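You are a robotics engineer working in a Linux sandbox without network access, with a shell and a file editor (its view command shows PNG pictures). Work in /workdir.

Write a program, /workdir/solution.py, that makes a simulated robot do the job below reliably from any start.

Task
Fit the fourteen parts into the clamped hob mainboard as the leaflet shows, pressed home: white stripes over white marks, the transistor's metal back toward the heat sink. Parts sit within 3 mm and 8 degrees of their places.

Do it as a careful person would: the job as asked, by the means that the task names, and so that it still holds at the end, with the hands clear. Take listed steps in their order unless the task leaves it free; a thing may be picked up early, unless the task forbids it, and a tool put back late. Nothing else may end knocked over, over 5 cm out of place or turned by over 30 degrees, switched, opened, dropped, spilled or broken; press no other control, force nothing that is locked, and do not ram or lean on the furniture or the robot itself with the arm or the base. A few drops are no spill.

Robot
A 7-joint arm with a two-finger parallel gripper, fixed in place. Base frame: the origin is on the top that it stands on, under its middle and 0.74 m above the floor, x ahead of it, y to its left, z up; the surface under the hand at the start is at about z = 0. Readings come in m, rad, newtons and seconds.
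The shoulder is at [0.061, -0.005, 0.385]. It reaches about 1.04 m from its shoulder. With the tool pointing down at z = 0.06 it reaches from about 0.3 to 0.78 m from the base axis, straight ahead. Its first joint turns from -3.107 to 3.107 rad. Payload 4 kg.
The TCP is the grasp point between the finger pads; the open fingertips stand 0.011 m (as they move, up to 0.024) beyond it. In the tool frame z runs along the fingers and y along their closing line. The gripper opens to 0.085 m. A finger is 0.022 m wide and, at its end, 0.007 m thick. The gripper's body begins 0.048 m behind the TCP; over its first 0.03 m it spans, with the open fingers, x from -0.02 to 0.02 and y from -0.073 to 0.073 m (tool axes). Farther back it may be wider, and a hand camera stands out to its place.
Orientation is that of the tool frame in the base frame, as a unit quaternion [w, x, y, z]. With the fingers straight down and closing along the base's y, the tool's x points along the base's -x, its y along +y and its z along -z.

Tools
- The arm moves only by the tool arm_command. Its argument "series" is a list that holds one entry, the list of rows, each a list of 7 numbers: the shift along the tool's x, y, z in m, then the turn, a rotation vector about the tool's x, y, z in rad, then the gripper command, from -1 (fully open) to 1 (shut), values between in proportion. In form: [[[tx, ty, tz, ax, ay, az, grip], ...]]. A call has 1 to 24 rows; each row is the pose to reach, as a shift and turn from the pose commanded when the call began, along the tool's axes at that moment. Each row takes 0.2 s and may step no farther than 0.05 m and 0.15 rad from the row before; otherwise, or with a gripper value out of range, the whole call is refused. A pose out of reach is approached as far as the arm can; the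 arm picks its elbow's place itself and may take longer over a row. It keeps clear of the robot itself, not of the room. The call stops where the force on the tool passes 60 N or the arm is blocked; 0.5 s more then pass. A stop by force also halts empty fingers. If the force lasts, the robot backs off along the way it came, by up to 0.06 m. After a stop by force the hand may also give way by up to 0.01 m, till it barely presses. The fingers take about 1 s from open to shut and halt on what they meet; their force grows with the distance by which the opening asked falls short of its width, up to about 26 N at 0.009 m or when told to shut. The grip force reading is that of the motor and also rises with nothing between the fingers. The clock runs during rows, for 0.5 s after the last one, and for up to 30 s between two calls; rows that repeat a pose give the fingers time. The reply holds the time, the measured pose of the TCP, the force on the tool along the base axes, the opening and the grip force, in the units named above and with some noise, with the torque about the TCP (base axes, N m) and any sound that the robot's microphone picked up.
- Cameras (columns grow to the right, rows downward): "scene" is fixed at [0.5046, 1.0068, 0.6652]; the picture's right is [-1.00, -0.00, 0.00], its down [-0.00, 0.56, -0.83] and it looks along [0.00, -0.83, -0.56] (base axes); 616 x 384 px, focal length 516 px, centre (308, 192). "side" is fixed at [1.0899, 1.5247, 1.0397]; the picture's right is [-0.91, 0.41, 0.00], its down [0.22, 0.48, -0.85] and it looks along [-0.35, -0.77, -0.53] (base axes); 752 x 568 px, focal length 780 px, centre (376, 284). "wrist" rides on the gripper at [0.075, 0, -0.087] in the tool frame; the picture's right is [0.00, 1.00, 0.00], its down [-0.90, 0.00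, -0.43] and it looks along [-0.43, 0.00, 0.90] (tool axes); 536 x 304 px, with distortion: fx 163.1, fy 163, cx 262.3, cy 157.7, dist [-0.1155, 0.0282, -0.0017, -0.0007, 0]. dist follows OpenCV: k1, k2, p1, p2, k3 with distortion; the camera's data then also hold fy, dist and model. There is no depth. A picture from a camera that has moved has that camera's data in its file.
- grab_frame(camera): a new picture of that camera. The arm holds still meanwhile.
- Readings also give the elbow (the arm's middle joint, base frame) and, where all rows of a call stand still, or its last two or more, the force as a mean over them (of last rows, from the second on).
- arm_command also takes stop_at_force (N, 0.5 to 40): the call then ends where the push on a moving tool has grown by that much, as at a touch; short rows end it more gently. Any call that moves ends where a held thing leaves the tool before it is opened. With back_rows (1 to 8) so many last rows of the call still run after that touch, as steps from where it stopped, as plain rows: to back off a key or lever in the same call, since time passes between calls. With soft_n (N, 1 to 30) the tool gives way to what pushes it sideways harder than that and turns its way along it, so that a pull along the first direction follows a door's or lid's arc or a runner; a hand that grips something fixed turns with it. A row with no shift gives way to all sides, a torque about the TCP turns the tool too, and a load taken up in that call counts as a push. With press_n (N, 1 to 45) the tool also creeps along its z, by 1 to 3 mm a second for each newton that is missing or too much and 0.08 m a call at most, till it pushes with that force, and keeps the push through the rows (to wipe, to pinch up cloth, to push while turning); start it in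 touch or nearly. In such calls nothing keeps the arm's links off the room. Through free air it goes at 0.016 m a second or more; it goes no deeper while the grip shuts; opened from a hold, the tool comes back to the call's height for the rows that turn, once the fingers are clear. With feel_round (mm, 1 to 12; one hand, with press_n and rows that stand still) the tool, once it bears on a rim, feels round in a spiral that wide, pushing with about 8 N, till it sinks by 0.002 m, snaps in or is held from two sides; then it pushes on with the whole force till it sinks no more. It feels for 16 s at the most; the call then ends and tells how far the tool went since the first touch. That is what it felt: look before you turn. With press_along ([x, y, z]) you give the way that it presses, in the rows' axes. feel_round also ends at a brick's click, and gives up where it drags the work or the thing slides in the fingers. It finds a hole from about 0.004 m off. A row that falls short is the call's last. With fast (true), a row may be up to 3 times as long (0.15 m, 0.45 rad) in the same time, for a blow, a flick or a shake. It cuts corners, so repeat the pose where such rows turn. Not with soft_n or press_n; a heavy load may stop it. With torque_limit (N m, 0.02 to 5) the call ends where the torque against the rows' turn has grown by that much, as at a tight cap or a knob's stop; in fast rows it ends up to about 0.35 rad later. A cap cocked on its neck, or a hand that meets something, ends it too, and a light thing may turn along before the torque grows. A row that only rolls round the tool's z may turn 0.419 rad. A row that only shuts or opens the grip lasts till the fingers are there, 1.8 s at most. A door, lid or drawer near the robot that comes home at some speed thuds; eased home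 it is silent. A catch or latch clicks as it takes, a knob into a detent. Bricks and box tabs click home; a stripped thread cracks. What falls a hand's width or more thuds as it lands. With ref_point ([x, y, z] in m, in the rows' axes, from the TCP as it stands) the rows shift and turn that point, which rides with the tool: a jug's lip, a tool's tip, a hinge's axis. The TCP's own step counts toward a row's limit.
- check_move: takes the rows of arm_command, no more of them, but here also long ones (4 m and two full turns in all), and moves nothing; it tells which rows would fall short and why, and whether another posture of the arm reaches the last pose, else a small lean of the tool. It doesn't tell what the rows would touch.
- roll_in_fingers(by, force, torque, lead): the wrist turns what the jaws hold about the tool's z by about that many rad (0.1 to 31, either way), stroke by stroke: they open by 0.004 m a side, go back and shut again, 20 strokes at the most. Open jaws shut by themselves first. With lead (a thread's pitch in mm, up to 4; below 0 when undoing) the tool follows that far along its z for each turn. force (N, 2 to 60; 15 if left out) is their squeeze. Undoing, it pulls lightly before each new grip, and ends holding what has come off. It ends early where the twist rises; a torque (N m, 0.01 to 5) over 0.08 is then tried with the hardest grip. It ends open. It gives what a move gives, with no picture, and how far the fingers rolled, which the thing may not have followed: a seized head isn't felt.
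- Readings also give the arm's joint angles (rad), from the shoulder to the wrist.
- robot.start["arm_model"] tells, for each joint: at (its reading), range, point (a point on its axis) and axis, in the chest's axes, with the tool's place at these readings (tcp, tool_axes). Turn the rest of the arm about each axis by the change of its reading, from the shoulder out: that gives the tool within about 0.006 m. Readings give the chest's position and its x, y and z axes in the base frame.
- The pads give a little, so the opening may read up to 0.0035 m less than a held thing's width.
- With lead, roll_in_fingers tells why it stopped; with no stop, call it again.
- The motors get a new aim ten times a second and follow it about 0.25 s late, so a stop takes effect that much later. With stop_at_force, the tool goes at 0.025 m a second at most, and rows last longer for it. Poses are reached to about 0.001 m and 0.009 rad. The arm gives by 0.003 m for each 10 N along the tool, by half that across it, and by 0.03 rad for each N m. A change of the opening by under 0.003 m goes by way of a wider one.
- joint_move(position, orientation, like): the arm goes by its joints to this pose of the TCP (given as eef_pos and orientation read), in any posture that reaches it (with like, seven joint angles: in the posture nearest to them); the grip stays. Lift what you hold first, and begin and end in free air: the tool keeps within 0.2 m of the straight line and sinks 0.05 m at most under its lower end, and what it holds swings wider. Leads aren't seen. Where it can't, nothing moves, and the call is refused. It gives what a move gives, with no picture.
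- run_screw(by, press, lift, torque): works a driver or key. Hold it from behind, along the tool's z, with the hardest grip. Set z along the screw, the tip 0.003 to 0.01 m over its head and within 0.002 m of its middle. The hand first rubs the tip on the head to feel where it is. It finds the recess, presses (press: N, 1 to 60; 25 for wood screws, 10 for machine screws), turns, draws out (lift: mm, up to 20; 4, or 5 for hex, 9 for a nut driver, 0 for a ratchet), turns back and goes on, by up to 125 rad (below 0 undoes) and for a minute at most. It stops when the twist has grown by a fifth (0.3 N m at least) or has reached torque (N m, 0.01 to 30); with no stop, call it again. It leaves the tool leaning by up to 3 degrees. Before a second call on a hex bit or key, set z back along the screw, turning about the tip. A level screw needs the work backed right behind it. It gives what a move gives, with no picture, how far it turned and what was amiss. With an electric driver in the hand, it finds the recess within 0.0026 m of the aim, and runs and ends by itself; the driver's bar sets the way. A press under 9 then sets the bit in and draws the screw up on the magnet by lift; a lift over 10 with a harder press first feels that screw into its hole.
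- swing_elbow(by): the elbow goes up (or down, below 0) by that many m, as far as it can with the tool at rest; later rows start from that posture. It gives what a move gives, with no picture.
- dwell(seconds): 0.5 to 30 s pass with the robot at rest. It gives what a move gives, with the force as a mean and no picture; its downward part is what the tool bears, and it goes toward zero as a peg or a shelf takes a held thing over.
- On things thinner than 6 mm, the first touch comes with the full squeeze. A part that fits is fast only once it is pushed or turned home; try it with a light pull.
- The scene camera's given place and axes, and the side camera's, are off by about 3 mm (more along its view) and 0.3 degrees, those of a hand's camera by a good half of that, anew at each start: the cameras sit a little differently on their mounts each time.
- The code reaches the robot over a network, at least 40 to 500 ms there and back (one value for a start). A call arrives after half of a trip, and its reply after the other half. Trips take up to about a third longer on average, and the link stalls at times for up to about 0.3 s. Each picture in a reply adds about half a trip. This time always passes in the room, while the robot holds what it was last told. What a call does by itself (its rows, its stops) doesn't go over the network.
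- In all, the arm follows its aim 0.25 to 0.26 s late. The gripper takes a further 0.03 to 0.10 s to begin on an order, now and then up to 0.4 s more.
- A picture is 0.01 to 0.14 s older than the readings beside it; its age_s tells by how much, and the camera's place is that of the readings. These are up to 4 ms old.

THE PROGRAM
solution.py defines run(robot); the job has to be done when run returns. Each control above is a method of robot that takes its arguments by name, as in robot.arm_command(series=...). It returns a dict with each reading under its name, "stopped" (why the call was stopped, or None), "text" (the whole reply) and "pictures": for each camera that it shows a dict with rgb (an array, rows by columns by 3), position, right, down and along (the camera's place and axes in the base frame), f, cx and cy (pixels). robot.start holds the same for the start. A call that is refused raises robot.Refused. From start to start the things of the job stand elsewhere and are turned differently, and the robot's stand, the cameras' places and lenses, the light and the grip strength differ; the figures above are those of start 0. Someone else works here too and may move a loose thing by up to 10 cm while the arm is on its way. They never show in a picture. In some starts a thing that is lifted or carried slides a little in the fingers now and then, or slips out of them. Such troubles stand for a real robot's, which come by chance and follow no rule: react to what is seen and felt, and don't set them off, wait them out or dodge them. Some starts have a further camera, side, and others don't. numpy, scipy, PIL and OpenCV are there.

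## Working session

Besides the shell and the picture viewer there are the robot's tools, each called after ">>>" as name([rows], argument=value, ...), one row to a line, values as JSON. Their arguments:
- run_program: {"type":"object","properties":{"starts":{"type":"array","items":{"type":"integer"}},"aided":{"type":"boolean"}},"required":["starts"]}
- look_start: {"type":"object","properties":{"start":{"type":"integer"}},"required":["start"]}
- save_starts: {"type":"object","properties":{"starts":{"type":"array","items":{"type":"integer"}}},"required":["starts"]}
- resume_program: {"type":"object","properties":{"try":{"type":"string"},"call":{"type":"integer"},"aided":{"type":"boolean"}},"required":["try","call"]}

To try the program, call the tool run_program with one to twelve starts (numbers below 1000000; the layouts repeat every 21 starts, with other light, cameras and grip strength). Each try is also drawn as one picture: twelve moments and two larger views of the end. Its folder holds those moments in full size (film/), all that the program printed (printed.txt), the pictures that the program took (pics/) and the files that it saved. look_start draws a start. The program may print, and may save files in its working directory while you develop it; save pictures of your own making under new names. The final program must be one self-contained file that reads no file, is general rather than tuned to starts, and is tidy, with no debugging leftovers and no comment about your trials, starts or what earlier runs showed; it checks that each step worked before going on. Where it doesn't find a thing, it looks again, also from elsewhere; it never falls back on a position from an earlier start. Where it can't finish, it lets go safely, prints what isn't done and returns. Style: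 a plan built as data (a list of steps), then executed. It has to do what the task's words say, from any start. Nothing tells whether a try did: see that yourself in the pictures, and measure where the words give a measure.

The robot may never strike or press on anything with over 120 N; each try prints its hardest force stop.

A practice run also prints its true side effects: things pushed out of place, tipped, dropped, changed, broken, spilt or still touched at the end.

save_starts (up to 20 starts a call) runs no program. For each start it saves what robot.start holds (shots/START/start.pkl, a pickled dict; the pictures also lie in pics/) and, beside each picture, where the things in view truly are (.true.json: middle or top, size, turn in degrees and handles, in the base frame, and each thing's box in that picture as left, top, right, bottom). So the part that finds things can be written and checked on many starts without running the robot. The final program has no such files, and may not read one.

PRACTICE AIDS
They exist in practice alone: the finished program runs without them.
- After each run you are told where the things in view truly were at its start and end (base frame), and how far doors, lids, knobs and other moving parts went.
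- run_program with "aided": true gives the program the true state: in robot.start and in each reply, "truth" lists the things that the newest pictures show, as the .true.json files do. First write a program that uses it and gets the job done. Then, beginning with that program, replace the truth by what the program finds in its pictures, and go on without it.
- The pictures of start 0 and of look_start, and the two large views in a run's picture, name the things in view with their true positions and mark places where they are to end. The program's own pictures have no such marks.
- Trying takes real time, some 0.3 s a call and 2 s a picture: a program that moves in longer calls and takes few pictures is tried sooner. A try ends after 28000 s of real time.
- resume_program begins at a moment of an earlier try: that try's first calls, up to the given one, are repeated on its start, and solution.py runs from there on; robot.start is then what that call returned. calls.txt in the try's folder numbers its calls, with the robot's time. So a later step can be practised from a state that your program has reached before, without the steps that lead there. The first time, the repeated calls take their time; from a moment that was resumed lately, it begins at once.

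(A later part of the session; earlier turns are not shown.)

```bash
cd /workdir && cat src/g_scene.py src/g_travel.py src/h_plan.py
```

```text
# ---------------------------------------------------------------- what stands where

WORKPLACE = (1.5, 0.9)
UNSEEN_HEIGHT = 0.09  # a thin, shiny top doesn't show, so unknown things count as this tall
COME_IN_FOAM = ('transistor', 'rectifier', 'control card')
SEARCH_ORDER = ('yellow capacitor', 'blue can', 'purple can', 'ring choke', 'transformer', 'heat sink', 'control card',
                'black capacitor', 'grey capacitor', 'rectifier', 'relay', 'buzzer', 'transistor', 'fuse')


class Scene:
    def __init__(self):
        self.parts, self.clutter, self.level = parts_list(), [], 0.0
        self.table = Thing([block('table', 4000, 4000, -30, 0)], frame())
        self.board = Thing(board_solids())
        self.foams, self.tall = [], [Thing(stand_solids(), frame())]

    def things(self, but=()):
        """All that stands on the table, as far as its place is known."""
        return [thing for thing in (self.board, *self.foams, *self.tall, *self.parts) if thing.pose is not None and thing not in but]

    def obstacles(self, but=()):
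        return Obstacles([box for thing in self.things(but) for box in thing.boxes()] + self.clutter, self.level)

    def floor(self, height=0.0):
        """The board's frame, at this height over the table."""
        return frame(self.board.pose[:3, :3], (*self.board.pose[:2, 3], self.level + height))

    def seats(self, part):
        return [self.board.pose @ frame(turn(angle * DEG * Z), part.seat) for angle in part.turns]

    def loose_near(self, pose, part, within):
        """The other loose parts that come this close to the part at this pose, the nearest first."""
        box = Obstacles([(pose @ frame(at=part.middle), part.size / 2)], 0)
        others = [(box.distances(apply(other.pose, other.skin)).min(), other) for other in self.parts
                  if other is not part and other.pose is not None and not other.fitted]
        return [other for room, other in sorted(others, key=lambda item: item[0]) if room < within]

    def ground(self, points):
        """The height of what a thing would rest on at these points."""
        heights = np.full(points.shape[:-1], self.level)
        for pose, half in [foam.boxes()[0] for foam in self.foams] + self.board.boxes()[:2]:
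            heights[(np.abs(apply(inverse(pose), points)[..., :2]) < half[:2]).all(-1)] = pose[2, 3] + half[2]
        return heights

    def on_table(self, points, margin=0.0):
        top = self.table.solids[0]
        return (apply(inverse(self.table.pose), points)[..., :2] @ top.out.T < top.offsets[:-2] - margin).all(-1)

    def map_out(self, pictures):
        """Find the table's outline, the wall, the leaflet and the foam blocks; tells whether all are there."""
        unhidden = [np.float32(picture.render([self.table, self.tall[0]])[1] == 'table') for picture in pictures]

        def shows(points, paint):
            seen = np.array([np.where(picture.sample(points, mask) > 0.99, likeness(picture.sample(points), paint) > 1.5, np.nan)
                             for picture, mask in zip(pictures, unhidden)])
            return np.nansum(seen, 0), np.isfinite(seen).sum(0)

        def pink(points):
            count, views = shows(points, 'pink')
            return (2 * count - views) / np.maximum(views, 1)

        def covered(points):
            count, views = shows(points, 'table')
            return np.where(count > 0, -1, (views > 0) * self.on_table(points))

        sheet = Sheet(self.floor(), WORKPLACE, 5 * MM)
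        green = cv2.morphologyEx(np.uint8(shows(sheet.points, 'table')[0] > 0), cv2.MORPH_OPEN, np.ones((9, 9)))
        if not green.any():
            return False
        outline = sheet.local(cv2.approxPolyDP(cv2.convexHull(cv2.findNonZero(green)), 2, True)[:, 0])
        self.table = Thing([Solid('table', outline / MM, -30, 0)], self.floor())
        self.foams = [Thing(foam_solids(), pose) for vote, pose in find_rectangles(pink, self.floor(FOAM_TOP), WORKPLACE, FOAM_SIZE, 3) if vote > 0.55]
        vote, foot = find_rectangles(covered, self.floor() @ frame(at=0.25 * Y), (1.0, 0.5), LEAFLET_FOOT, 1, np.arange(-30, 31, 5) * DEG)[0]
        face = foot @ frame(turn(-LEAFLET_SLANT * X), -Y * LEAFLET_FOOT[1] / 2)
        wall = Thing([block('any', 3000, 100, 0, 900, y=outline[:, 1].max() / MM + 50)], self.floor())
        self.tall[1:] = [wall, Thing(leaflet_solids(), face)]
        debug('map', round(vote, 2), apply(inverse(self.floor()), foot[:3, 3]), len(self.foams))
        return vote > 0.4 and len(self.foams) == 2

    def judge(self, part, place, pictures, count=3, thorough=True):
        """The part's pose near this place as the pictures show it, or None if they don't show the place."""
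        views = views_of(part, place, pictures, [self.table, *self.things([part])], count)
        levels = np.unique(self.ground(place + np.vstack([0 * Z, tube_skin(part.radius / 2, [0], 8)])))
        return estimate(part, place, views, levels, self.obstacles([part]), thorough) if views else None

    def match(self, part, pose, pictures):
        """How well the pictures agree with the part at this pose, or None if they don't show it."""
        views = views_of(part, apply(pose, part.middle), pictures, [self.table, *self.things([part])], 3)
        tallies = [view.tally(pose[None], view.shown(pose, part.fine)) for view in views]
        return sum((value * cover).sum() for value, cover in tallies) / (sum(cover.sum() for _, cover in tallies) + 1) if views else None

    def spot(self, pictures):
        """Give a rough pose to the missing parts that the pictures show."""
        sheet = Sheet(self.floor(), WORKPLACE, 2.5 * MM)
        ground = self.ground(sheet.points)
        points = np.dstack([sheet.points[..., :2], ground + 5 * MM])
        shares, total = dict.fromkeys(PAINTS, 0), 3
        for picture in pictures:
            depth, paints = picture.render([self.table, *self.things()])
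            rays = picture.pose[:3, 3] - points
            distance = np.linalg.norm(rays, axis=-1)
            weight = np.float32((picture.sample(points, depth * (paints != 'any')) > distance - 5 * MM) * rays[..., 2] / distance ** 3)
            for paint, purity in purities(picture.rgb, backdrop(picture.rgb, paints)).items():
                shares[paint] += weight * np.nan_to_num(picture.sample(points, purity))
            total += weight
        near = 1 / (1 + (np.maximum(np.linalg.norm(points - self.board.pose[:3, 3], axis=-1) - 0.4, 0) / 0.1) ** 2)
        room = Obstacles([box for thing in self.tall for box in thing.boxes()], 0).distances(points.reshape(-1, 3)).min(0)
        near *= np.clip(room.reshape(ground.shape) / (12 * MM), 0, 1)
        in_foam = cv2.erode(np.uint8(np.abs(ground - self.level - FOAM_TOP) < MM), np.ones((11, 11)))
        for part in sorted(self.parts, key=lambda part: SEARCH_ORDER.index(part.name)):
            if part.pose is None:
                prior = near * (1 + 1.5 * in_foam * (part.name in COME_IN_FOAM))
                for place in part.missed:
                    prior = prior * np.where(np.linalg.norm((points - place)[..., :2], axis=-1) < part.radius + 5 * MM, 0.4, 1)
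                self.pick_out(part, pictures, sheet, shares[part.telling] / total, prior, ground)

    def pick_out(self, part, pictures, sheet, evidence, prior, ground):
        """Put the part on that patch of its colour which it fits best."""
        inner, outer = np.prod(np.sort(part.size)[1:]) ** 0.5 / 4 / sheet.cell, 1.3 * part.radius / sheet.cell
        votes = prior * (cv2.GaussianBlur(evidence, (0, 0), inner) - cv2.GaussianBlur(evidence, (0, 0), outer))
        for other in self.parts:
            if other.pose is not None:
                cells = sheet.cells(apply(inverse(sheet.pose) @ other.pose, other.hull))
                cv2.fillConvexPoly(votes, cv2.convexHull(np.int32(cells.round())), 0)
        found = []
        for vote, (x, y) in sheet.peaks(votes, part.radius + 5 * MM, 5):
            if vote > max(0.02, 0.3 * votes.max()):
                guess = self.judge(part, np.r_[sheet.points[y, x, :2], ground[y, x] + part.size.min() / 2], pictures, thorough=False)
                if guess and guess.fit > 0.1:
                    found.append((prior[y, x] * guess.fit * (guess.match + 0.3), guess, vote))
        debug('spot', part.name, [(round(float(v), 2), round(g.match, 2), round(float(r), 2), round(g.fit, 2), apply(inverse(self.floor()), g.pose[:3, 3]).round(3)[:2].tolist()) for r, g, v in found])
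        if found:
            part.pose = max(found, key=lambda item: item[0])[1].pose

    def find_clutter(self, pictures):
        """Box in whatever else stands about: columns that look strange and that no picture sees through."""
        sheet, sights = Sheet(self.floor(), WORKPLACE, 5 * MM), []
        for picture in pictures:
            depth, paints = picture.render([self.table, *self.things()])
            strange = np.uint8(backdrop(picture.rgb, paints) < 1)
            plain = 1 - cv2.dilate(strange | np.uint8(paints == 'any'), np.ones((4, 4)))
            sights.append((picture, depth * plain, cv2.dilate(cv2.erode(strange, np.ones((2, 2))), np.ones((5, 5)))))
        ground = self.ground(sheet.points)
        known = Obstacles([box for thing in self.things(self.foams) for box in thing.boxes()], 0)
        room = np.array([known.distances(row).min(0) for row in np.dstack([sheet.points[..., :2], ground + 5 * MM])])
        standing, heights = self.on_table(sheet.points, 0.03) & (room > 12 * MM), np.zeros(ground.shape)
        for rise in np.arange(5, 120, 10) * MM:
            points = np.dstack([sheet.points[..., :2], ground + rise])
            through = sum(picture.sample(points, depth) > np.linalg.norm(points - picture.pose[:3, 3], axis=-1)
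                          for picture, depth, _ in sights)
            odd = sum(picture.sample(points, strange) > 0.5 for picture, _, strange in sights)
            standing &= (through == 0) & (odd > (rise < 0.01))
            heights[standing] = ground[standing] - self.level + (rise + 10 * MM if rise < 0.11 else 0.3)
        raised = cv2.erode(np.uint8(ground > self.level), np.ones((5, 5))) > 0
        bare = cv2.erode(np.uint8(ground == self.level), np.ones((5, 5))) > 0
        _, labels, stats, _ = cv2.connectedComponentsWithStats(np.uint8(bare & (heights > 0)))
        heights = np.where((labels > 0) & (stats[labels, cv2.CC_STAT_AREA] > 4), np.maximum(heights, UNSEEN_HEIGHT), heights * raised)
        self.clutter = []
        for row, line in enumerate(heights.reshape(len(heights) // 2, 2, -1, 2).max((1, 3))):
            for height, run in itertools.groupby(range(len(line)), line.__getitem__):
                if height:
                    run = list(run)
                    middle = sheet.place((run[0] + run[-1] + 0.5, 2 * row + 0.5)) + Z * height / 2
                    self.clutter.append((frame(sheet.pose[:3, :3], middle), np.array([len(run) * sheet.cell, sheet.cell, height / 2])))

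# ---------------------------------------------------------------- travelling and looking

def route(arm, goal, joints, obstacles, points):
    """Tool poses from the arm's aim up, across and down to the goal, turning as the joints would on the way there."""
    kinematics = arm.kinematics
    start, end = kinematics.bearing(arm.aim), kinematics.bearing(goal)

    def attitude(share):
        T = kinematics.forward(arm.joints + share * (joints - arm.joints))[0]
        return turn(-kinematics.bearing(T)[0] * Z) @ T[:3, :3]

    first, last = (turn_vector(attitude(share).T @ turn(-bearing[0] * Z) @ T[:3, :3])
                   for share, bearing, T in ((0, start, arm.aim), (1, end, goal)))
    length = max(gap(arm.aim, goal)[0], 0.2 * np.abs(joints - arm.joints).max())
    shares, path = np.linspace(0, 1, 3 + int(length / 0.015)), []
    for share in shares:
        bearing = start + share * (end - start)
        T = kinematics.pose(bearing)
        T[:3, :3] = turn(bearing[0] * Z) @ attitude(share) @ turn(first + share * (last - first))
        path.append(obstacles.above(T, points, min(0.03, 0.009 + 0.4 * length * min(share, 1 - share))))
    heights = np.array([T[2, 3] for T in path])
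    for i, T in enumerate(path):
        T[2, 3] = (heights - 0.015 * np.maximum(np.abs(np.arange(len(path)) - i) - 2, 0)).max()
    poses = [arm.aim]
    if path[0][2, 3] > arm.aim[2, 3] + MM:
        poses += arm.line(arm.aim, path[0], 0.02) + [path[0]]
    for T, ahead in zip(path[1:], path[2:] + [None]):
        if ahead is None or len(arm.line(poses[-1], ahead, 0.04)) > 1:
            poses += arm.line(poses[-1], T, 0.04)
    if path[-1][2, 3] > goal[2, 3] + MM:
        poses += [path[-1]] * 2 + arm.line(path[-1], goal, 0.015)
    return poses[1:] + [goal] * 2


def travel(arm, goal, obstacles, opening=None, load=(), onward=()):
    """Take the tool to the goal clear of the obstacles, setting the opening on the way; tells whether it is there."""
    kinematics = arm.kinematics
    openings = [arm.width] + [opening] * (opening is not None)
    points = np.vstack([HAND, *map(finger_points, openings), np.reshape(load, (-1, 3))])
    grip = arm.grip if opening is None else grip_for(opening)
    for remedy in ('none', 'elbow', 'joints', 'joints'):
        postures = kinematics.postures(goal)
        if not postures:
            return False
        if remedy != 'none':
            arm.move(shifted(arm.aim, Z * max(0, 0.12 - arm.aim[2, 3])))
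            arm.lift_elbow()
        if remedy == 'joints':
            arm.move(shifted(arm.aim, Z * max(0, 0.3 - arm.aim[2, 3])))
            bearing = kinematics.bearing(goal)
            above = kinematics.pose([bearing[0], 0.48, 0.3, 0, 0, np.clip(postures[0][1][6], -2, 2)])
            arm.jump(above, kinematics.postures(above)[0][1])
        best = None
        for _, joints in sorted(postures, key=lambda item: np.linalg.norm(item[1] - arm.joints) - 6 * item[0])[:5]:
            poses = route(arm, goal, joints, obstacles, points)
            reached = kinematics.track(arm.joints, [*poses, *onward])
            if reached is not None and abs(reached[4]) < 2.3 and kinematics.margin(reached) > 0.1:
                best = poses
                break
        debug('travel', remedy, best and len(best), arm.joints.round(2), joints.round(2), best and reached.round(2))
        if best is None:
            continue
        early = next((i for i in range(1, len(best)) if np.array_equal(best[i], best[i - 1])), 0)
        early = early if np.allclose(best[early][:2], arm.aim[:2], atol=1e-4) and early < len(best) - 2 else 0
        arrived = arm.follow(best, [arm.grip] * early + [grip] * (len(best) - early))
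        debug('   ->', arrived, arm.joints.round(2), np.round(gap(arm.pose, goal), 4), arm.stopped)
        if arrived:
            arm.rest()
            return True
        if arm.stopped:
            return False
    return False


def viewpoint(arm, camera, target, direction, radius, distances, obstacles):
    """A tool pose from which the hand camera sees this ball from about that direction, as close as may be."""
    options = []
    ways = [unit(turn(swerve * Z) @ direction + steeper * Z)
            for swerve in (0, 0.5, -0.5) for steeper in (0, 0.6, 2)]
    if direction[2] > 0.95:
        ways = [direction] + [unit(Z + lean * turn(angle * Z) @ X) for angle in np.arange(8) * np.pi / 4 for lean in (0.3, 0.7)]
    for yaw, pitch in lattice(np.arange(16) * np.pi / 8, np.array([-15, 0, 18, 34]) * DEG):
        R = turn(yaw * Z) @ turn(pitch * Y) @ DOWNWARD
        effort = 0.12 * gap(frame(R), arm.aim)[1]
        for way in ways:
            x, y, z = -way @ R @ camera[:3, :3]
            for distance in distances:
                extent = np.arctan(radius / distance)
                if z > 0.5 and abs(np.arctan(x / z)) < min(0.67, 1 - extent) and extent - 0.8 < np.arctan(y / z) < 0.1 - extent:
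                    cost = np.log(distance) + 1.2 * np.arccos(min(way @ direction, 1)) + effort + 0.2 * abs(x / z)
                    options.append((cost, R, target + distance * way))
    sight = np.linspace(0.25, 1, 12)[:, None]
    for _, R, eye in sorted(options, key=lambda option: option[0]):
        T = frame(R, eye - R @ camera[:3, 3])
        if arm.kinematics.ease(T) > 0.15 and obstacles.shortfall(T, [LOOK_OPENING], 0.014, 0.018) <= 0 \
                and obstacles.clearance(target + sight * (eye - target) + 0.004 * Z) > -0.002:
            return T
    return None



# ---------------------------------------------------------------- planning a part's next move

PLAY = 4 * MM
TIGHT_PLAY = 2 * MM
OVER_CLIPS = 10.2 * MM
BARE_TABLE = Obstacles([], 0.0)


@dataclass
class Move:
    """A grip, the room that the fingers get on each side before they shut, and where the part goes."""
    score: float
    grip: Grip
    play: float
    goal: np.ndarray


class Planner:
    def __init__(self, scene, kinematics, part):
        self.scene, self.kinematics, self.part, self.obstacles = scene, kinematics, part, scene.obstacles([part])

    def ease(self, pose, axes):
        """How well the arm reaches the part at this pose with these tool axes, and the place above it."""
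        tool = pose @ frame(axes, self.part.middle - 0.015 * axes[:, 2])
        return min(self.kinematics.ease(tool), self.kinematics.ease(shifted(tool, 0.06 * Z)))

    def doubt(self, axes):
        """A grip like one that has failed is tried last."""
        return 2.5 * sum(np.trace(axes.T @ other) > 2.85 for other in self.part.failed)

    def fittings(self, pose, around, reachable=True):
        """Moves from this pose straight to the seat, the best first."""
        part, options, moves = self.part, [], []
        for axes, _ in tool_axes(part, pose, (0,) if part.shape == 'rod' else (0, 15, -15, 30, -30, 45, -50, -56, -61)):
            upright = 1 if part.shape == 'rod' else -axes[2, 2]
            for seat in self.scene.seats(part) if upright > np.cos(46 * DEG) and abs(axes[2, 1]) < 0.5 or part.shape == 'rod' else ():
                if part.shape == 'rod':
                    seat = shifted(seat, Z * OVER_CLIPS) @ turned(frame(), X * np.arctan2(pose[2, 1], pose[2, 2]), part.middle)
                ease = min(self.ease(seat, axes), self.ease(pose, axes) if reachable else 1)
                if ease > 0.05:
                    options.append((3 * ease + 7 * upright - self.doubt(axes), axes, seat))
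        for score, axes, seat in sorted(options, key=lambda option: -option[0]):
            if len(moves) < 6:
                grip = best_grip(part, axes, [(pose, around, PLAY, 1.5 * MM), (seat, self.obstacles, TIGHT_PLAY, 0.6 * MM)], 1.1 * MM)
                moves += [Move(score + grip.hold - 2 * (grip.width > 0.06), grip, PLAY, seat)] if grip else []
        return sorted(moves, key=lambda move: -move.score)

    def ways_to_rest(self, axis, on_side):
        """The part's directions that may point up when fingers closing along this axis set it down."""
        part, up = self.part, self.part.pose[2, :3]
        if part.shape == 'rod':
            return [unit(up * (0, 1, 1))]
        if part.shape == 'can':
            sides = tube_skin(1, [0], 8) if abs(axis[2]) > 0.5 else [np.cross(Z, axis), np.cross(axis, Z)]
        else:
            sides = [Y, -Y] + [X, -X] * int(part.shape == 'box' and abs(up[0]) > 0.6)
        ends = [-Z] * int(part.shape == 'can' or up[2] < -0.6) + [Z] * int(part.stands and up[2] > 0.6)
        return [way for way in [*sides, *ends * (not on_side)] if abs(way @ axis) < 0.1]

    def spots(self):
        """Free places on the table, the best first."""
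        points = Sheet(self.scene.floor(), (0.96, 0.66), 0.03).points.reshape(-1, 3)
        room = self.obstacles.distances(points + 0.01 * Z).min(0) - self.part.radius
        reach = np.linalg.norm(points[:, :2] - self.kinematics.shoulder[:2], axis=1)
        cost = (np.linalg.norm(points - self.scene.board.pose[:3, 3], axis=1) + 0.3 * np.linalg.norm(points - self.part.pose[:3, 3], axis=1)
                - 6 * np.minimum(room, 0.05) + 2 * np.maximum(np.abs(reach - 0.5) - 0.1, 0))
        order = np.argsort(cost)
        return points[order][(self.scene.on_table(points, 0.1) & (room > 0.015))[order]][:40]

    def setting_down(self, grip, rest, exits):
        """The best pose on a free spot for this way of resting, from which one of the exits can be taken."""
        def room(pose, grip):
            return self.obstacles.shortfall(shifted(pose @ grip.hand, 3 * MM * Z), [min(grip.width + 0.02, STROKE)], 3 * MM, 6 * MM) <= 0

        found = []
        for number, spot in enumerate(self.spots()):
            for yaw in np.arange(0, 360, 30) * DEG:
                pose = frame(turn(yaw * Z), spot) @ rest
                ease = self.ease(pose, grip.hand[:3, :3])
                if ease > 0.15 and room(pose, grip):
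                    turning = gap(pose, self.part.pose)[1]
                    onward = [move.score + 5 * after for move in exits[:4]
                              if (after := self.ease(pose, move.grip.hand[:3, :3])) > 0.15 and room(pose, move.grip)]
                    if onward or not exits:
                        found.append((3 * ease + max(onward, default=0) - 0.15 * turning - 0.03 * number, pose))
            if found and number >= 9:
                break
        return max(found, key=lambda item: item[0])[1] if found else None

    def staging(self, on_side=False):
        """The best move that sets the part down elsewhere, so that it can be fitted from there."""
        part, options, exits = self.part, [], {}
        for axes, tilt in tool_axes(part, part.pose, (0, 15, -15, 30, -30, 42, -42, -50, -58)):
            ease = self.ease(part.pose, axes)
            for up in self.ways_to_rest(axes[:, 1], on_side) if ease > 0 else ():
                lean = np.arccos(np.clip(-axes[:, 2] @ up, -1, 1))
                if lean < 59 * DEG:
                    rest, key = resting(part, swing(up, Z)[None], np.zeros(3), 0)[0], tuple(up.round(1))
                    if key not in exits:
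                        exits[key] = self.fittings(rest, BARE_TABLE, False)
                    worth = 0.5 * exits[key][0].score if exits[key] else -3
                    score = worth + 3 * ease - (tilt * DEG) ** 2 - lean ** 2 - 2.5 * abs(axes[2, 1]) - self.doubt(axes)
                    options.append((score, axes, rest, exits[key]))
        options.sort(key=lambda option: -option[0])
        for play, clear, least in ((PLAY, 1.5 * MM, 1.5 * MM), (TIGHT_PLAY, 0.7 * MM, 0.8 * MM), (MM, -0.7 * MM, 0.6 * MM)):
            grips = []
            for score, axes, rest, onward in options:
                if len(grips) < 8:
                    grip = best_grip(part, axes, [(part.pose, self.obstacles, play, clear), (rest, BARE_TABLE, PLAY, MM)], least)
                    grips += [(score + 0.7 * grip.hold - 2 * (grip.width > 0.06), grip, rest, onward)] if grip else []
            for score, grip, rest, onward in sorted(grips, key=lambda item: -item[0]):
                goal = self.setting_down(grip, rest, onward)
                if goal is not None:
                    return Move(score, grip, play, goal)
        return None
```

```bash
cd /workdir && cat src/i_job.py; cat dev/dbg.py dev/tail.py dev/lib.py dev/fk.py; cat build.sh
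```

```text
# ---------------------------------------------------------------- the job

CLOSE = (0.065, 0.08, 0.1, 0.125, 0.16, 0.2, 0.26)
STIFFNESS = 2300
ATTEMPTS = 10


class Trouble(Exception):
    pass


class Job:
    def __init__(self, robot):
        self.robot, self.arm, self.scene = robot, Arm(robot), Scene()
        self.gains, self.mount, self.overview, self.surveys = np.ones(3), np.zeros(6), [], 0
        self.camera = inverse(self.arm.pose) @ Picture(robot.start['pictures']['wrist'], self.gains).pose

    # ---- looking

    def picture(self, balance=False):
        data = self.robot.grab_frame(camera='wrist')['pictures']['wrist']
        self.gains = white_balance(data['rgb']) if balance else self.gains
        return tag(Picture(data, self.gains, Thing(hand_solids(self.arm.width), self.arm.pose)).mounted(self.mount), self)

    def look(self, target, direction, radius, distances, cover=0.0, balance=False):
        """A picture of this place in a list, or none; all that is lower than the cover counts as in the way."""
        obstacles = self.scene.obstacles()
        obstacles.table += cover
        goal = viewpoint(self.arm, self.camera, target, unit(direction), radius, distances, obstacles)
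        if goal is None:
            debug('NO VIEW', target, direction)
            return []
        if not travel(self.arm, goal, obstacles, LOOK_OPENING):
            debug('NO TRAVEL', target, direction, self.arm.stopped)
            self.arm.rise(0.03)
            return []
        return [self.picture(balance)]

    def find_board(self):
        scene, arm = self.scene, self.arm
        data = self.robot.start['pictures']['scene']
        guesses = [pose[:3, 3] for vote, pose in boards_in(Picture(data, white_balance(data['rgb'])), (0.1, 0), 1.6) if vote > 0.55]
        guesses += [arm.kinematics.pose([azimuth, 0.38, 0, 0, 0, 0])[:3, 3] for azimuth in (0, -0.8, -1.6, 0.8, 1.6)]
        arm.rise(max(0, 0.34 - arm.aim[2, 3]))
        for place in guesses:
            for picture in self.look(place, Z, 0.13, (0.45,), 0.28, balance=True):
                vote, pose = boards_in(picture, place, 0.8)[0]
                debug('board', round(vote, 2), pose[:3, 3])
                if vote > 0.6:
                    scene.board.pose = pose
                    scene.tall.append(Thing([block('any', 3000, 100, 0, 900, y=300)], scene.floor()))
                    return
        raise Trouble('the board is not to be seen')

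    def map_table(self):
        """From high up, find the leaflet, the wall and the foam blocks."""
        self.overview = []
        for places in (((-0.42, 0.05), (0, 0), (0.42, 0.05)), ((0.3, -0.15), (-0.3, -0.15), (-0.5, 0.1))):
            for u, v in places:
                self.overview += self.look(apply(self.scene.floor(), (u, v, 0)), Z, 0.13, (0.42, 0.48), 0.28)
            if self.overview and self.scene.map_out(self.overview):
                return
        if len(self.scene.tall) < 3:
            raise Trouble('the table is not to be seen')

    def measure_board(self):
        """Find the board's exact place and the camera's mounting error from the holes."""
        scene, holes = self.scene, np.vstack([part.pins + part.seat for part in self.scene.parts])
        for swerve in (0, 1.0, 2.0):
            pictures = self.look(scene.board.pose[:3, 3], Z, 0.09, (0.22, 0.26, 0.3), 0.05)
            for vote, pose in boards_in(pictures[0], scene.board.pose[:3, 3], 0.4)[:1] if pictures else ():
                scene.board.pose = pose if vote > 0.6 else scene.board.pose
            for u, way in ((-0.05, -0.35 * Y), (0.05, 0.4 * X), (0.03, -0.4 * Y), (-0.03, -0.4 * X)):
                direction = scene.board.pose[:3, :3] @ (Z + turn(swerve * Z) @ way)
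                pictures += self.look(apply(scene.board.pose, (u, 0, 0)), direction, 0.065, (0.14, 0.17, 0.21), 0.05)
            if len(pictures) > 2:
                board, mount, share = calibrate(pictures, scene.board.pose, holes)
                debug('CAL', board[:3, 3], mount * 1000, share)
                if share > 0.45:
                    scene.board.pose, scene.level, self.mount = board, board[2, 3] - BOARD_TOP, mount
                    return
        raise Trouble("the board's holes are not to be seen")

    def survey(self):
        """Look the table over and find all loose parts anew."""
        scene, pictures = self.scene, []
        if self.surveys:
            self.map_table()
        du, dv, lower = ((0, 0, 0), (0.05, 0.04, 0.04), (-0.05, -0.04, 0.04))[self.surveys % 3]
        self.surveys += 1
        for u, v in ((-0.14, -0.16), (-0.4, -0.16), (-0.4, 0.16), (-0.14, 0.08), (0.14, 0.08), (0.4, 0.16), (0.42, -0.08), (0.14, -0.12)):
            place = apply(scene.floor(), (u + du, v + dv, 0.01))
            pictures += self.look(place, Z, 0.07, np.array([0.21, 0.26, 0.33]) - lower, UNSEEN_HEIGHT * (self.surveys == 1))
        for foam in scene.foams:
            front = turn(0.5 * np.sign(du) * Z) @ -scene.board.pose[:3, 1]
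            pictures += self.look(foam.pose[:3, 3], Z + 0.9 * front, 0.07, (0.16, 0.2, 0.25), 0.05)
        scene.map_out([picture.mounted(self.mount) for picture in self.overview] + pictures)
        for part in scene.parts:
            part.pose = part.pose if part.fitted else None
        scene.spot(pictures)
        scene.find_clutter(pictures)
        note('survey', self, None, self.overview + pictures)
        debug('   errors', [(part.name, truth_text(scene, part, part.pose)[:28]) for part in scene.parts if part.pose is not None and truth_off(scene, part) > 0.008])
        debug('SURVEY', self.arm.reply['time'], len(pictures), [part.name for part in scene.parts if part.pose is None], len(scene.clutter))

    def inspect(self, part):
        """Find the part's exact pose from close by, and correct those of its neighbours."""
        scene, pictures, guess = self.scene, [], None
        if part.pose is None:
            self.survey()
        if part.pose is None:
            raise Trouble('it is not to be seen')
        side = unit(part.pose[:3, 1 if part.shape != 'rod' and abs(part.pose[2, 2]) > 0.7 else 2] * (1, 1, 0))
        side = np.cross(Z, part.pose[:3, 0]) if part.shape == 'rod' else side
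        for directions in ((Z, side, -side), (np.cross(Z, side), np.cross(side, Z))):
            for direction in directions:
                pictures += self.look(apply(part.pose, part.middle), direction + 0.8 * Z, part.radius, CLOSE)
            for _ in range(2):
                place = apply(part.pose, part.middle)
                guess = scene.judge(part, place, pictures, 5)
                if guess is None or guess.fit < 0.12:
                    break
                part.pose = guess.pose
                if np.linalg.norm(apply(part.pose, part.middle) - place) < 8 * MM:
                    break
            debug('inspect', part.name, len(pictures), guess and (round(guess.fit, 2), round(guess.match, 2), round(guess.lead, 3), guess.leaning, pose_text(scene, part, guess.pose), truth_text(scene, part, guess.pose)))
            note('inspect', self, part, pictures)
            if guess is None or guess.fit < 0.12 or guess.match > 0.4 and guess.lead > part.lead and len(pictures) > 2:
                break
        if guess is None or guess.fit < 0.2 or guess.match < 0.25:
            part.missed.append(apply(part.pose, part.middle))
            part.pose = None
            raise Trouble('it is not where it seemed to be')
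        for other in scene.loose_near(part.pose, part, 0.06):
            better = scene.judge(other, apply(other.pose, other.middle), pictures, 3)
            other.pose = better.pose if better and better.fit > 0.3 else other.pose
        return guess

    # ---- handling

    def approach(self, goal, obstacles, opening=None, load=()):
        """Bring the tool to rest straight above the goal, clear of everything."""
        arm = self.arm
        points = np.vstack([HAND, finger_points(opening or arm.width), np.reshape(load, (-1, 3))])
        hover = obstacles.above(goal, points, 10 * MM)
        if not travel(arm, hover, obstacles, opening, load, [goal]):
            raise Trouble(arm.stopped or 'the arm finds no way there')
        arm.settle(hover, MM)
        return hover[2, 3] - goal[2, 3]

    def lower(self, height, force):
        """Go straight down to this height of the tool or to a touch; tells whether it touched."""
        arm = self.arm
        return not arm.move(shifted(arm.aim, Z * (height - arm.pose[2, 3])), step=4 * MM, rest=0, stop_at_force=force)

    def pick(self, part, move):
        """Take the part up; gives its pose in the tool's frame."""
        arm, grip, goal = self.arm, move.grip, part.pose @ move.grip.hand
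        opening = min(grip.width + 2 * move.play, STROKE)
        rise = self.approach(goal, self.scene.obstacles(), opening)
        match = self.scene.match(part, part.pose, [self.picture()])
        debug('hover', match, arm.width, opening)
        if match is not None and match < 0.05:
            part.pose = None
            raise Trouble('it has been moved')
        self.lower(goal[2, 3] + 2 * MM, 3)
        if arm.pose[2, 3] > goal[2, 3] + 4 * MM:
            debug('early', (arm.pose[:3, 3] - goal[:3, 3]) * 1000, arm.force)
            arm.rise(rise)
            raise Trouble('the fingers met something')
        if not arm.stopped:
            arm.settle(goal, tries=2, stop_at_force=3)
        debug('grasp', (arm.pose[:3, 3] - goal[:3, 3]) * 1000, arm.force, arm.stopped)
        arm.open_to(0, wait=1)
        off = goal[:3, :3].T @ (arm.pose[:3, 3] - goal[:3, 3])
        debug('shut', arm.width, grip.width, off * 1000, arm.force)
        if not -3.5 * MM - PIN * abs(grip.hand[2, 1]) < arm.width - grip.width < 3 * MM:
            arm.open_to(max(opening, arm.width + 4 * MM))
            arm.rise(rise)
            raise Trouble('the fingers did not shut on it as they should')
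        arm.rise(rise)
        return inverse(grip.hand @ frame(at=off * (1, 0, 1)))

    def carry(self, part, held, pose):
        """Bring the held part to rest above this pose; gives the tool's pose for it, and the height above that."""
        self.check_hold(part)
        goal = pose @ inverse(held)
        try:
            return goal, self.approach(goal, self.scene.obstacles([part]), load=apply(held, part.skin))
        finally:
            self.check_hold(part)

    def check_hold(self, part):
        if self.arm.width < 1.5 * MM:
            part.pose = None
            self.arm.open_to(LOOK_OPENING)
            raise Trouble('it slipped out of the fingers')

    def let_go(self, play, rise):
        arm = self.arm
        for _ in range(3):
            if arm.force[2] > 2:
                arm.move(shifted(arm.aim, Z * arm.force[2] / STIFFNESS))
        arm.aim = arm.pose
        arm.open_to(min(arm.width + 2 * play + MM, STROKE))
        arm.rise(rise)

    def set_down(self, part, held, pose):
        goal, rise = self.carry(part, held, pose)
        touched = self.lower(goal[2, 3] + 2 * MM, 2) or self.arm.move(shifted(self.arm.aim, -12 * MM * Z), step=MM, rest=0, stop_at_force=2)
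        debug('down', (self.arm.pose[:3, 3] - goal[:3, 3]) * 1000, self.arm.force, self.arm.stopped)
        part.pose = self.arm.pose @ held
        self.let_go(PLAY, rise)

    def press(self, force, rows=7, **options):
        """Push straight down; tells whether something snapped home."""
        arm = self.arm
        arm.follow([arm.aim] * rows, press_n=force, press_along=(-arm.aim[2, :3]).tolist(), **options)
        return 'snap' in str(arm.reply.get('heard'))

    def plug_in(self, part, held, seat):
        """Feel the pins into their holes and press the part home."""
        arm = self.arm
        home, rise = self.carry(part, held, seat)

        def height():
            debug('   at', (seat[:3, :3].T @ (arm.pose[:3, 3] - home[:3, 3]) * 1000).round(1), (seat[:3, :3].T @ arm.force).round(1), arm.width, arm.reply.get('heard'), arm.reply['text'].split('time:')[0][:150])
            return arm.pose[2, 3] - home[2, 3]

        snapped = False
        if not self.lower(home[2, 3] + PIN + 3 * MM, 3):
            arm.settle(shifted(home, Z * (PIN + 3 * MM)), 0.4 * MM, stop_at_force=3)
            height()
            arm.move(shifted(arm.aim, -Z * (PIN + 3 * MM)), step=MM, rest=0, stop_at_force=2.5)
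        if height() < PIN + 5 * MM:
            snapped = self.press(10)
            if not snapped and height() > 3.5 * MM:
                snapped = self.press(12, 3, feel_round=4)
            for force in (16, 22):
                if not snapped and height() < 4.5 * MM:
                    snapped = self.press(force)
        height()
        if not snapped:
            arm.rise(rise + max(arm.force[2], 0) / STIFFNESS)
            raise Trouble('it did not snap home')
        self.press(14, 3)
        part.pose, part.fitted = seat, True
        self.let_go(TIGHT_PLAY, rise)

    def clip_in(self, part, held, over):
        """Lay the fuse on its clips and press it in with the shut fingertips."""
        arm, scene = self.arm, self.scene
        goal, rise = self.carry(part, held, over)
        if not self.lower(goal[2, 3] + 4 * MM, 3):
            arm.settle(shifted(goal, 4 * MM * Z), 0.4 * MM)
            arm.move(shifted(arm.aim, -8 * MM * Z), step=MM, rest=0, stop_at_force=2)
        debug('on clips', (arm.pose[:3, 3] - goal[:3, 3]) * 1000, arm.force)
        part.pose = shifted(over, -2 * MM * Z)
        self.let_go(TIGHT_PLAY, rise)
        seat = shifted(scene.seats(part)[0], 2 * MM * Z)
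        presses = [seat @ frame(turn(yaw * DEG * Z) @ DOWNWARD, Z * (part.size[2] + fingertip(0))) for yaw in (90, -90)]
        home = max(presses, key=lambda T: arm.kinematics.ease(T) - 0.05 * gap(T, arm.aim)[1])
        arm.open_to(0)
        rise = self.approach(home, scene.obstacles())
        arm.settle(shifted(home, rise * Z), 0.4 * MM)
        self.lower(home[2, 3], 2.5)
        debug('fuse touch', (arm.pose[:3, 3] - home[:3, 3]) * 1000, arm.force)
        for force in (10, 18, 28):
            if not part.fitted:
                part.fitted = self.press(force)
                debug('fuse press', (arm.pose[:3, 3] - home[:3, 3]) * 1000, arm.force, arm.reply.get('heard'))
        arm.rise(rise + max(arm.force[2], 0) / STIFFNESS)
        part.pose = seat if part.fitted else None
        if not part.fitted:
            raise Trouble('it did not snap into its clips')

    def transfer(self, part, move, finish):
        """Pick the part up and finish with it; if that fails, it goes back to where it was."""
        origin = part.pose
        debug('move', part.name, finish.__name__, round(move.score, 1), round(move.grip.hold, 1), move.grip.width, move.play, (move.grip.hand[:3, :3]).round(1)[:, 1:].T.tolist(), pose_text(self.scene, part, move.goal))
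        part.failed.append(move.grip.hand[:3, :3])
        held = self.pick(part, move)
        try:
            finish(part, held, move.goal)
        except Trouble:
            if self.arm.grip == 1 and self.arm.width > 1.5 * MM:
                self.set_down(part, held, origin)
            raise
        part.failed.pop()

    def set_aside(self, part, on_side=False):
        move = Planner(self.scene, self.arm.kinematics, part).staging(on_side)
        if move:
            self.transfer(part, move, self.set_down)
        return move is not None

    def advance(self, part):
        """Bring the part one move nearer to being fitted."""
        scene = self.scene
        for other in scene.loose_near(scene.seats(part)[0], part, 14 * MM)[:1]:
            self.inspect(other)
            if other in scene.loose_near(scene.seats(part)[0], part, 14 * MM) and self.set_aside(other):
                return
        guess = self.inspect(part)
        blind = part.shape == 'can' and part.pose[2, 2] > 0.9 and guess.lead < 0.02
        planner = Planner(scene, self.arm.kinematics, part)
        moves = [] if guess.leaning or blind else planner.fittings(part.pose, planner.obstacles)
        if moves:
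            return self.transfer(part, moves[0], self.clip_in if part.shape == 'rod' else self.plug_in)
        if self.set_aside(part, blind):
            return
        for other in scene.loose_near(part.pose, part, 0.05) + scene.loose_near(scene.seats(part)[0], part, 0.05):
            self.inspect(other)
            if self.set_aside(other):
                return
        part.pose = None
        raise Trouble('the fingers find no hold on it')

    def fit(self, name):
        part = next(part for part in self.scene.parts if part.name == name)
        for _ in range(ATTEMPTS):
            debug('=====', name, self.arm.reply['time'])
            try:
                self.advance(part)
            except Trouble as trouble:
                print(f'{name}: {trouble}; trying again')
                debug('TROUBLE', trouble)
            if part.fitted:
                return
        raise Trouble(f'the {name} is not fitted')

    def withdraw(self):
        self.arm.rise(max(0, 0.16 - self.arm.aim[2, 3]))


def run(robot):
    job = Job(robot)
    plan = [(job.find_board,), (job.map_table,), (job.measure_board,), (job.survey,),
            *[(job.fit, part.name) for part in job.scene.parts]]
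    for action, *arguments in plan:
        try:
            action(*arguments)
        except Trouble as trouble:
            print(f'Not done: {trouble}')
            if action != job.fit:
                break
    job.withdraw()
    print('Not fitted:', [part.name for part in job.scene.parts if not part.fitted])
import pickle, time, sys, traceback
np.set_printoptions(precision=4,suppress=True,linewidth=200,legacy='1.25')
LOG=[]; NOTES=[]; TRUTH={}
DBG=open('debug.txt','w')
def debug(*a): print('#%d'%len(LOG),*a,file=DBG,flush=True)
TN={'heat sink':'heat sink','transistor':'power transistor','rectifier':'rectifier module','black capacitor':'black film capacitor','ring choke':'ring choke','transformer':'small transformer','grey capacitor':'grey film capacitor','control card':'control card','relay':'white relay','yellow capacitor':'yellow film capacitor','fuse':'ceramic fuse','buzzer':'buzzer','purple can':'purple can capacitor','blue can':'blue can capacitor'}
def pose_text(scene,part,T): L=inverse(scene.floor())@T; return 'at %s up %s yaw %d'%((apply(L,part.middle)*1000).round(1).tolist(),L[2,:3].round(2).tolist(),np.arctan2(L[1,0],L[0,0])/DEG)
def truth_off(scene,part):
    t=TRUTH.get(TN[part.name]); return 0 if t is None else np.linalg.norm(apply(part.pose,part.centre)-t['centre'])
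def truth_text(scene,part,T):
    t=TRUTH.get(TN[part.name])
    if t is None: return ''
    return 'ERR %s dyaw %d tilt %d/%d'%(((apply(T,part.centre)-t['centre'])*1000).round(1).tolist(),(np.arctan2(T[1,0],T[0,0])/DEG-t['yaw']+90)%360-90,np.arccos(np.clip(T[2,2],-1,1))/DEG,t['tilt'])
def tag(p,job): p.call=len(LOG); p.meta=(len(LOG),job.arm.pose.copy(),job.arm.width); return p
def note(kind,job,part,pictures):
    s=job.scene
    NOTES.append(dict(kind=kind,call=len(LOG),part=part and part.name,pics=[p.meta for p in pictures],gains=job.gains,mount=job.mount,board=s.board.pose,level=s.level,table=(s.table.solids[0].outline,s.table.pose),foams=[f.pose for f in s.foams],tall=[t.pose for t in s.tall],wall=s.tall[1].centre,clutter=s.clutter,poses={p.name:(p.pose,p.fitted) for p in s.parts},truth=dict(TRUTH)))
class Rec:
    def __init__(s,robot):
        s.r=robot; s.start=robot.start; s.Refused=robot.Refused
        for t in s.start.get('truth',[]): TRUTH[t['name']]=t
    def __getattr__(s,name):
        def f(**k):
            try: r=getattr(s.r,name)(**k)
            except s.Refused as e: debug('REFUSED',name,e); raise
            LOG.append((name,k,{a:b for a,b in r.items() if a!='pictures'}))
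            for t in r.get('truth',[]): TRUTH[t['name']]=t
            if r.get('stopped') and 'stop_at_force' not in k: debug('STOP',r['stopped'],r['force'])
            if r.get('heard') and r['heard']!='snap': debug('HEARD',r['heard'])
            return r
        return f

_run=run
def run(robot):
    t0=time.time()
    try: _run(Rec(robot))
    except Exception: traceback.print_exc(file=sys.stdout); traceback.print_exc(file=DBG)
    finally:
        pickle.dump((LOG,NOTES),open('log.pkl','wb')); print('cpu',round(time.process_time()),'wall',round(time.time()-t0),'calls',len(LOG))
import sys,pickle,glob,time,os
os.environ['OPENBLAS_NUM_THREADS']='1'; os.environ['OMP_NUM_THREADS']='1'
for f in sorted(glob.glob('/workdir/src/[a-z]_*.py')): exec(compile(open(f).read(),f,'exec'))
cv2.setNumThreads(1)
np.set_printoptions(precision=4,suppress=True,linewidth=200,legacy='1.25')
exec([l for l in open('/workdir/dev/dbg.py') if l.startswith('TN')][0])
def debug(*a): pass
RUNS=sorted(glob.glob('/workdir/runs/00[89]_*'),key=lambda r:int(r.split('start')[1])%21)
def load(run):
    L=pickle.load(open(run+'/log.pkl','rb')); gains=white_balance(np.vstack([e['pic']['rgb'] for e in L[:2]]))
    for e in L: e['P']=Picture(e['pic'],gains,Thing(hand_solids(e['width']),e['tool']))
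    return L
def truth_of(L,name,i):
    for e in L[i::-1]+L[i:]:
        for t in e['truth']:
            if t['name']==name: return t
def scenery(L,board):
    out=[Thing(board_solids(),board)]; seen=[]
    for e in L:
        for t in e['truth']:
            if 'pink' in t['name'] and not any(np.linalg.norm(np.subtract(t['centre'],s))<0.05 for s in seen):
                seen.append(t['centre']); out.append(Thing([block('pink',190,146,0,14)],frame(turn(t['yaw']*DEG*Z),(*t['centre'][:2],board[2,3]-0.02))))
            if t['name']=='leaflet' and abs(apply(inverse(board),t['centre'])[0])<0.2 and not any(np.linalg.norm(np.subtract(t['centre'],s))<0.05 for s in seen):
                seen.append(t['centre']); out.append(Thing([Solid('any',[(-96,0),(96,0),(39,265)],-210,210,0)],frame(turn(t['yaw']*DEG*Z),(*t['centre'][:2],board[2,3]-0.02))))
    return out
def overlay(P,part,pose,size=200,others=[]):
    c=apply(pose,part.centre); v=c-P.pose[:3,3]; z=unit(v); x=unit(np.cross(z,Z)) if z[2]>-0.99 else unit(np.cross(z,X)); y=np.cross(z,x)
    s=Sheet(frame(np.stack([x,y,z],1),c),(2.6*part.radius,)*2,2.6*part.radius/size)
    im=np.clip(255*(np.nan_to_num(P.sample(s.points))/200).clip(0)**0.75,0,255).astype(np.uint8)
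    eye=apply(inverse(pose),P.pose[:3,3]); h=part.cast(eye,apply(inverse(pose),s.points.reshape(-1,3))-eye)
    lab=np.where(np.isfinite(h.min(0)),np.array([part.paints.index(q.paint) for q in part.solids])[h.argmin(0)]+1,0).reshape(size,size).astype(np.uint8)
    edge=(cv2.dilate(lab,np.ones((2,2)))!=cv2.erode(lab,np.ones((2,2)))); im[edge]=im[edge]*0.4+np.array([255,0,255])*0.6
    return im
def sheet(tiles,cols,name='v/a.png'):
    tiles=list(tiles)
    while len(tiles)%cols: tiles.append(np.zeros_like(tiles[0]))
    cv2.imwrite(name,np.vstack([np.hstack(tiles[i:i+cols]) for i in range(0,len(tiles),cols)])[...,::-1])

exec(''.join(l for l in open('/workdir/dev/dbg.py') if l.startswith('def pose_text')))

def note(*a): pass
def truth_text(*a): return ''
def truth_off(*a): return 0
def tag(p,j): return p
exec(open('/workdir/dev/lib.py').read())
from multiprocessing import Pool
class Fake:
    class Refused(Exception): pass
    def __init__(s,i):
        s.start=pickle.load(open(f'/workdir/shots/{i}/start.pkl','rb')); s.kin=Kinematics(s.start); s.q=np.array(s.start['joint angles'])
        w,x,y,z=s.start['orientation']; s.T=frame(Rotation.from_quat([x,y,z,w]).as_matrix(),s.start['eef_pos']); s.w=0.085; s.block=0; s.t=0; s.n=dict(jump=0,elbow=0)
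    def reply(s,**k):
        x,y,z,w=Rotation.from_matrix(s.T[:3,:3]).as_quat()
        return dict(dict(time=round(s.t),eef_pos=s.T[:3,3].tolist(),orientation=[w,x,y,z],force=[0,0,0],width=s.w,stopped=None,text='',**{'joint angles':s.q}),**k)
    def arm_command(s,series,**o):
        T0=s.T; last=np.eye(4); assert 1<=len(series[0])<=24
        for r in series[0]:
            S=frame(turn(r[3:6]),r[:3]); d,a=gap(last,S); assert d<=0.05 and a<=0.15,(d,a); last=S
            q=s.kin.track(s.q,[T0@S]); s.t+=0.2
            if q is None: s.n['short']=s.n.get('short',0)+1; return s.reply(text='out of reach')
            s.q=q; s.T=T0@S; s.w=max((1-r[6])/2*STROKE,s.block if r[6]==1 else 0)
            if r[6]<1: s.block=0
        s.t+=0.8
        if 'press_n' in o: s.T=shifted(s.T,-0.0*Z); return s.reply(heard='snap')
        return s.reply()
    def swing_elbow(s,by):
        s.n['elbow']+=1; P=s.kin.postures(s.T)
        if P:
            q=min(P,key=lambda p:np.abs(p[1]-s.q)[4:].max()*2-p[0])[1]
            if np.abs(q-s.q).max()<1.5: s.q=q
        return s.reply()
    def joint_move(s,position,orientation,like):
        w,x,y,z=orientation; s.T=frame(Rotation.from_quat([x,y,z,w]).as_matrix(),position); s.q=np.array(like); s.n['jump']+=1; return s.reply()
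def one(run):
    global debug,print
    log=[]; debug=lambda *a: log.append(a); print=lambda *a: log.append(('P',)+a)
    n=int(run.split('start')[1]); F=Fake(n); J=Job(F); S=J.scene
    try: st=pickle.load(open(run+'/scene.pkl','rb'))
    except Exception: st=None
    board,mount=pickle.load(open(run+'/cal.pkl','rb')); est=pickle.load(open(run+'/est.pkl','rb'))
    S.board.pose=board; S.level=board[2,3]-BOARD_TOP
    for p in S.parts: p.pose=est.get(p.name)
    if st is None:
        L=load(run); Ps=[e['P'].mounted(mount) for e in L if e['tag'] in('b0','cal','survey')]; S.map_out(Ps); S.find_clutter(Ps)
        pickle.dump((S.table,S.foams,S.tall,S.clutter),open(run+'/scene.pkl','wb'))
    else: S.table,S.foams,S.tall,S.clutter=st
    def inspect(p):
        return Estimate(p.pose,1,1,0.0 if p.name=='buzzer' else 0.1,lean_of(p,p.pose)>6*DEG)
    J.inspect=inspect; J.picture=lambda *a:None; S.match=lambda *a:1
    pk=J.pick
    def pick(p,m):
        J.arm.open_to(0.02); F.block=0
        oo=J.arm.open_to
        def ot(w,wait=0):
            if w==0: F.block=m.grip.width
            oo(w,wait)
        J.arm.open_to=ot
        try: return pk(p,m)
        finally: J.arm.open_to=oo
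    J.pick=pick
    sd=J.set_down
    def set_down(p,h,pose): sd(p,h,pose); p.pose=pose; J.arm.rise(0.012)
    J.set_down=set_down
    out=[]
    for p in S.parts:
        if p.pose is None: out.append(p.name+':-'); continue
        t=time.time(); k=len(log); keep=p.pose
        for i in range(4):
            try: J.advance(p)
            except Trouble as e:
                log.append(('T',str(e)))
                if p.pose is None: break
            if p.fitted: break
        if not p.fitted: p.pose=S.seats(p)[0]; p.fitted=True; log.append(('T','FAILED '+pose_text(S,p,keep)))
        d=''
        for a in log[k:]:
            if a[0]=='move': d+=('' if a[1]==p.name else a[1])+('s' if a[2]=='set_down' else 'F')+('%.1f'%a[4])+('t%d'%(a[6]*1000) if a[6]<PLAY else '')+('z' if abs(a[7][0][2])>0.5 else '')+' '
            if a[0]=='T': d+='<'+a[1]+'>'
        out.append(f'{p.name[:5]}:{d.strip()}'+(f'({time.time()-t:.0f}s)' if time.time()-t>25 else ''))
    pickle.dump(log,open(f'v/fk{n}.pkl','wb'))
    return f'{n%21} {F.n} '+' | '.join(out)
runs=RUNS if sys.argv[1]=='all' else [r for r in RUNS if r.split('start')[1] in sys.argv[1].split(',')]
with Pool(2) as pool:
    for o in pool.imap(one,runs): sys.stdout.write(o+'\n'); sys.stdout.flush()
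#!/bin/bash
cd /workdir; cat src/a_geom.py dev/dbg.py $(ls src/[b-z]_*.py) "$@" dev/tail.py > solution.py; python3 -m py_compile solution.py
```

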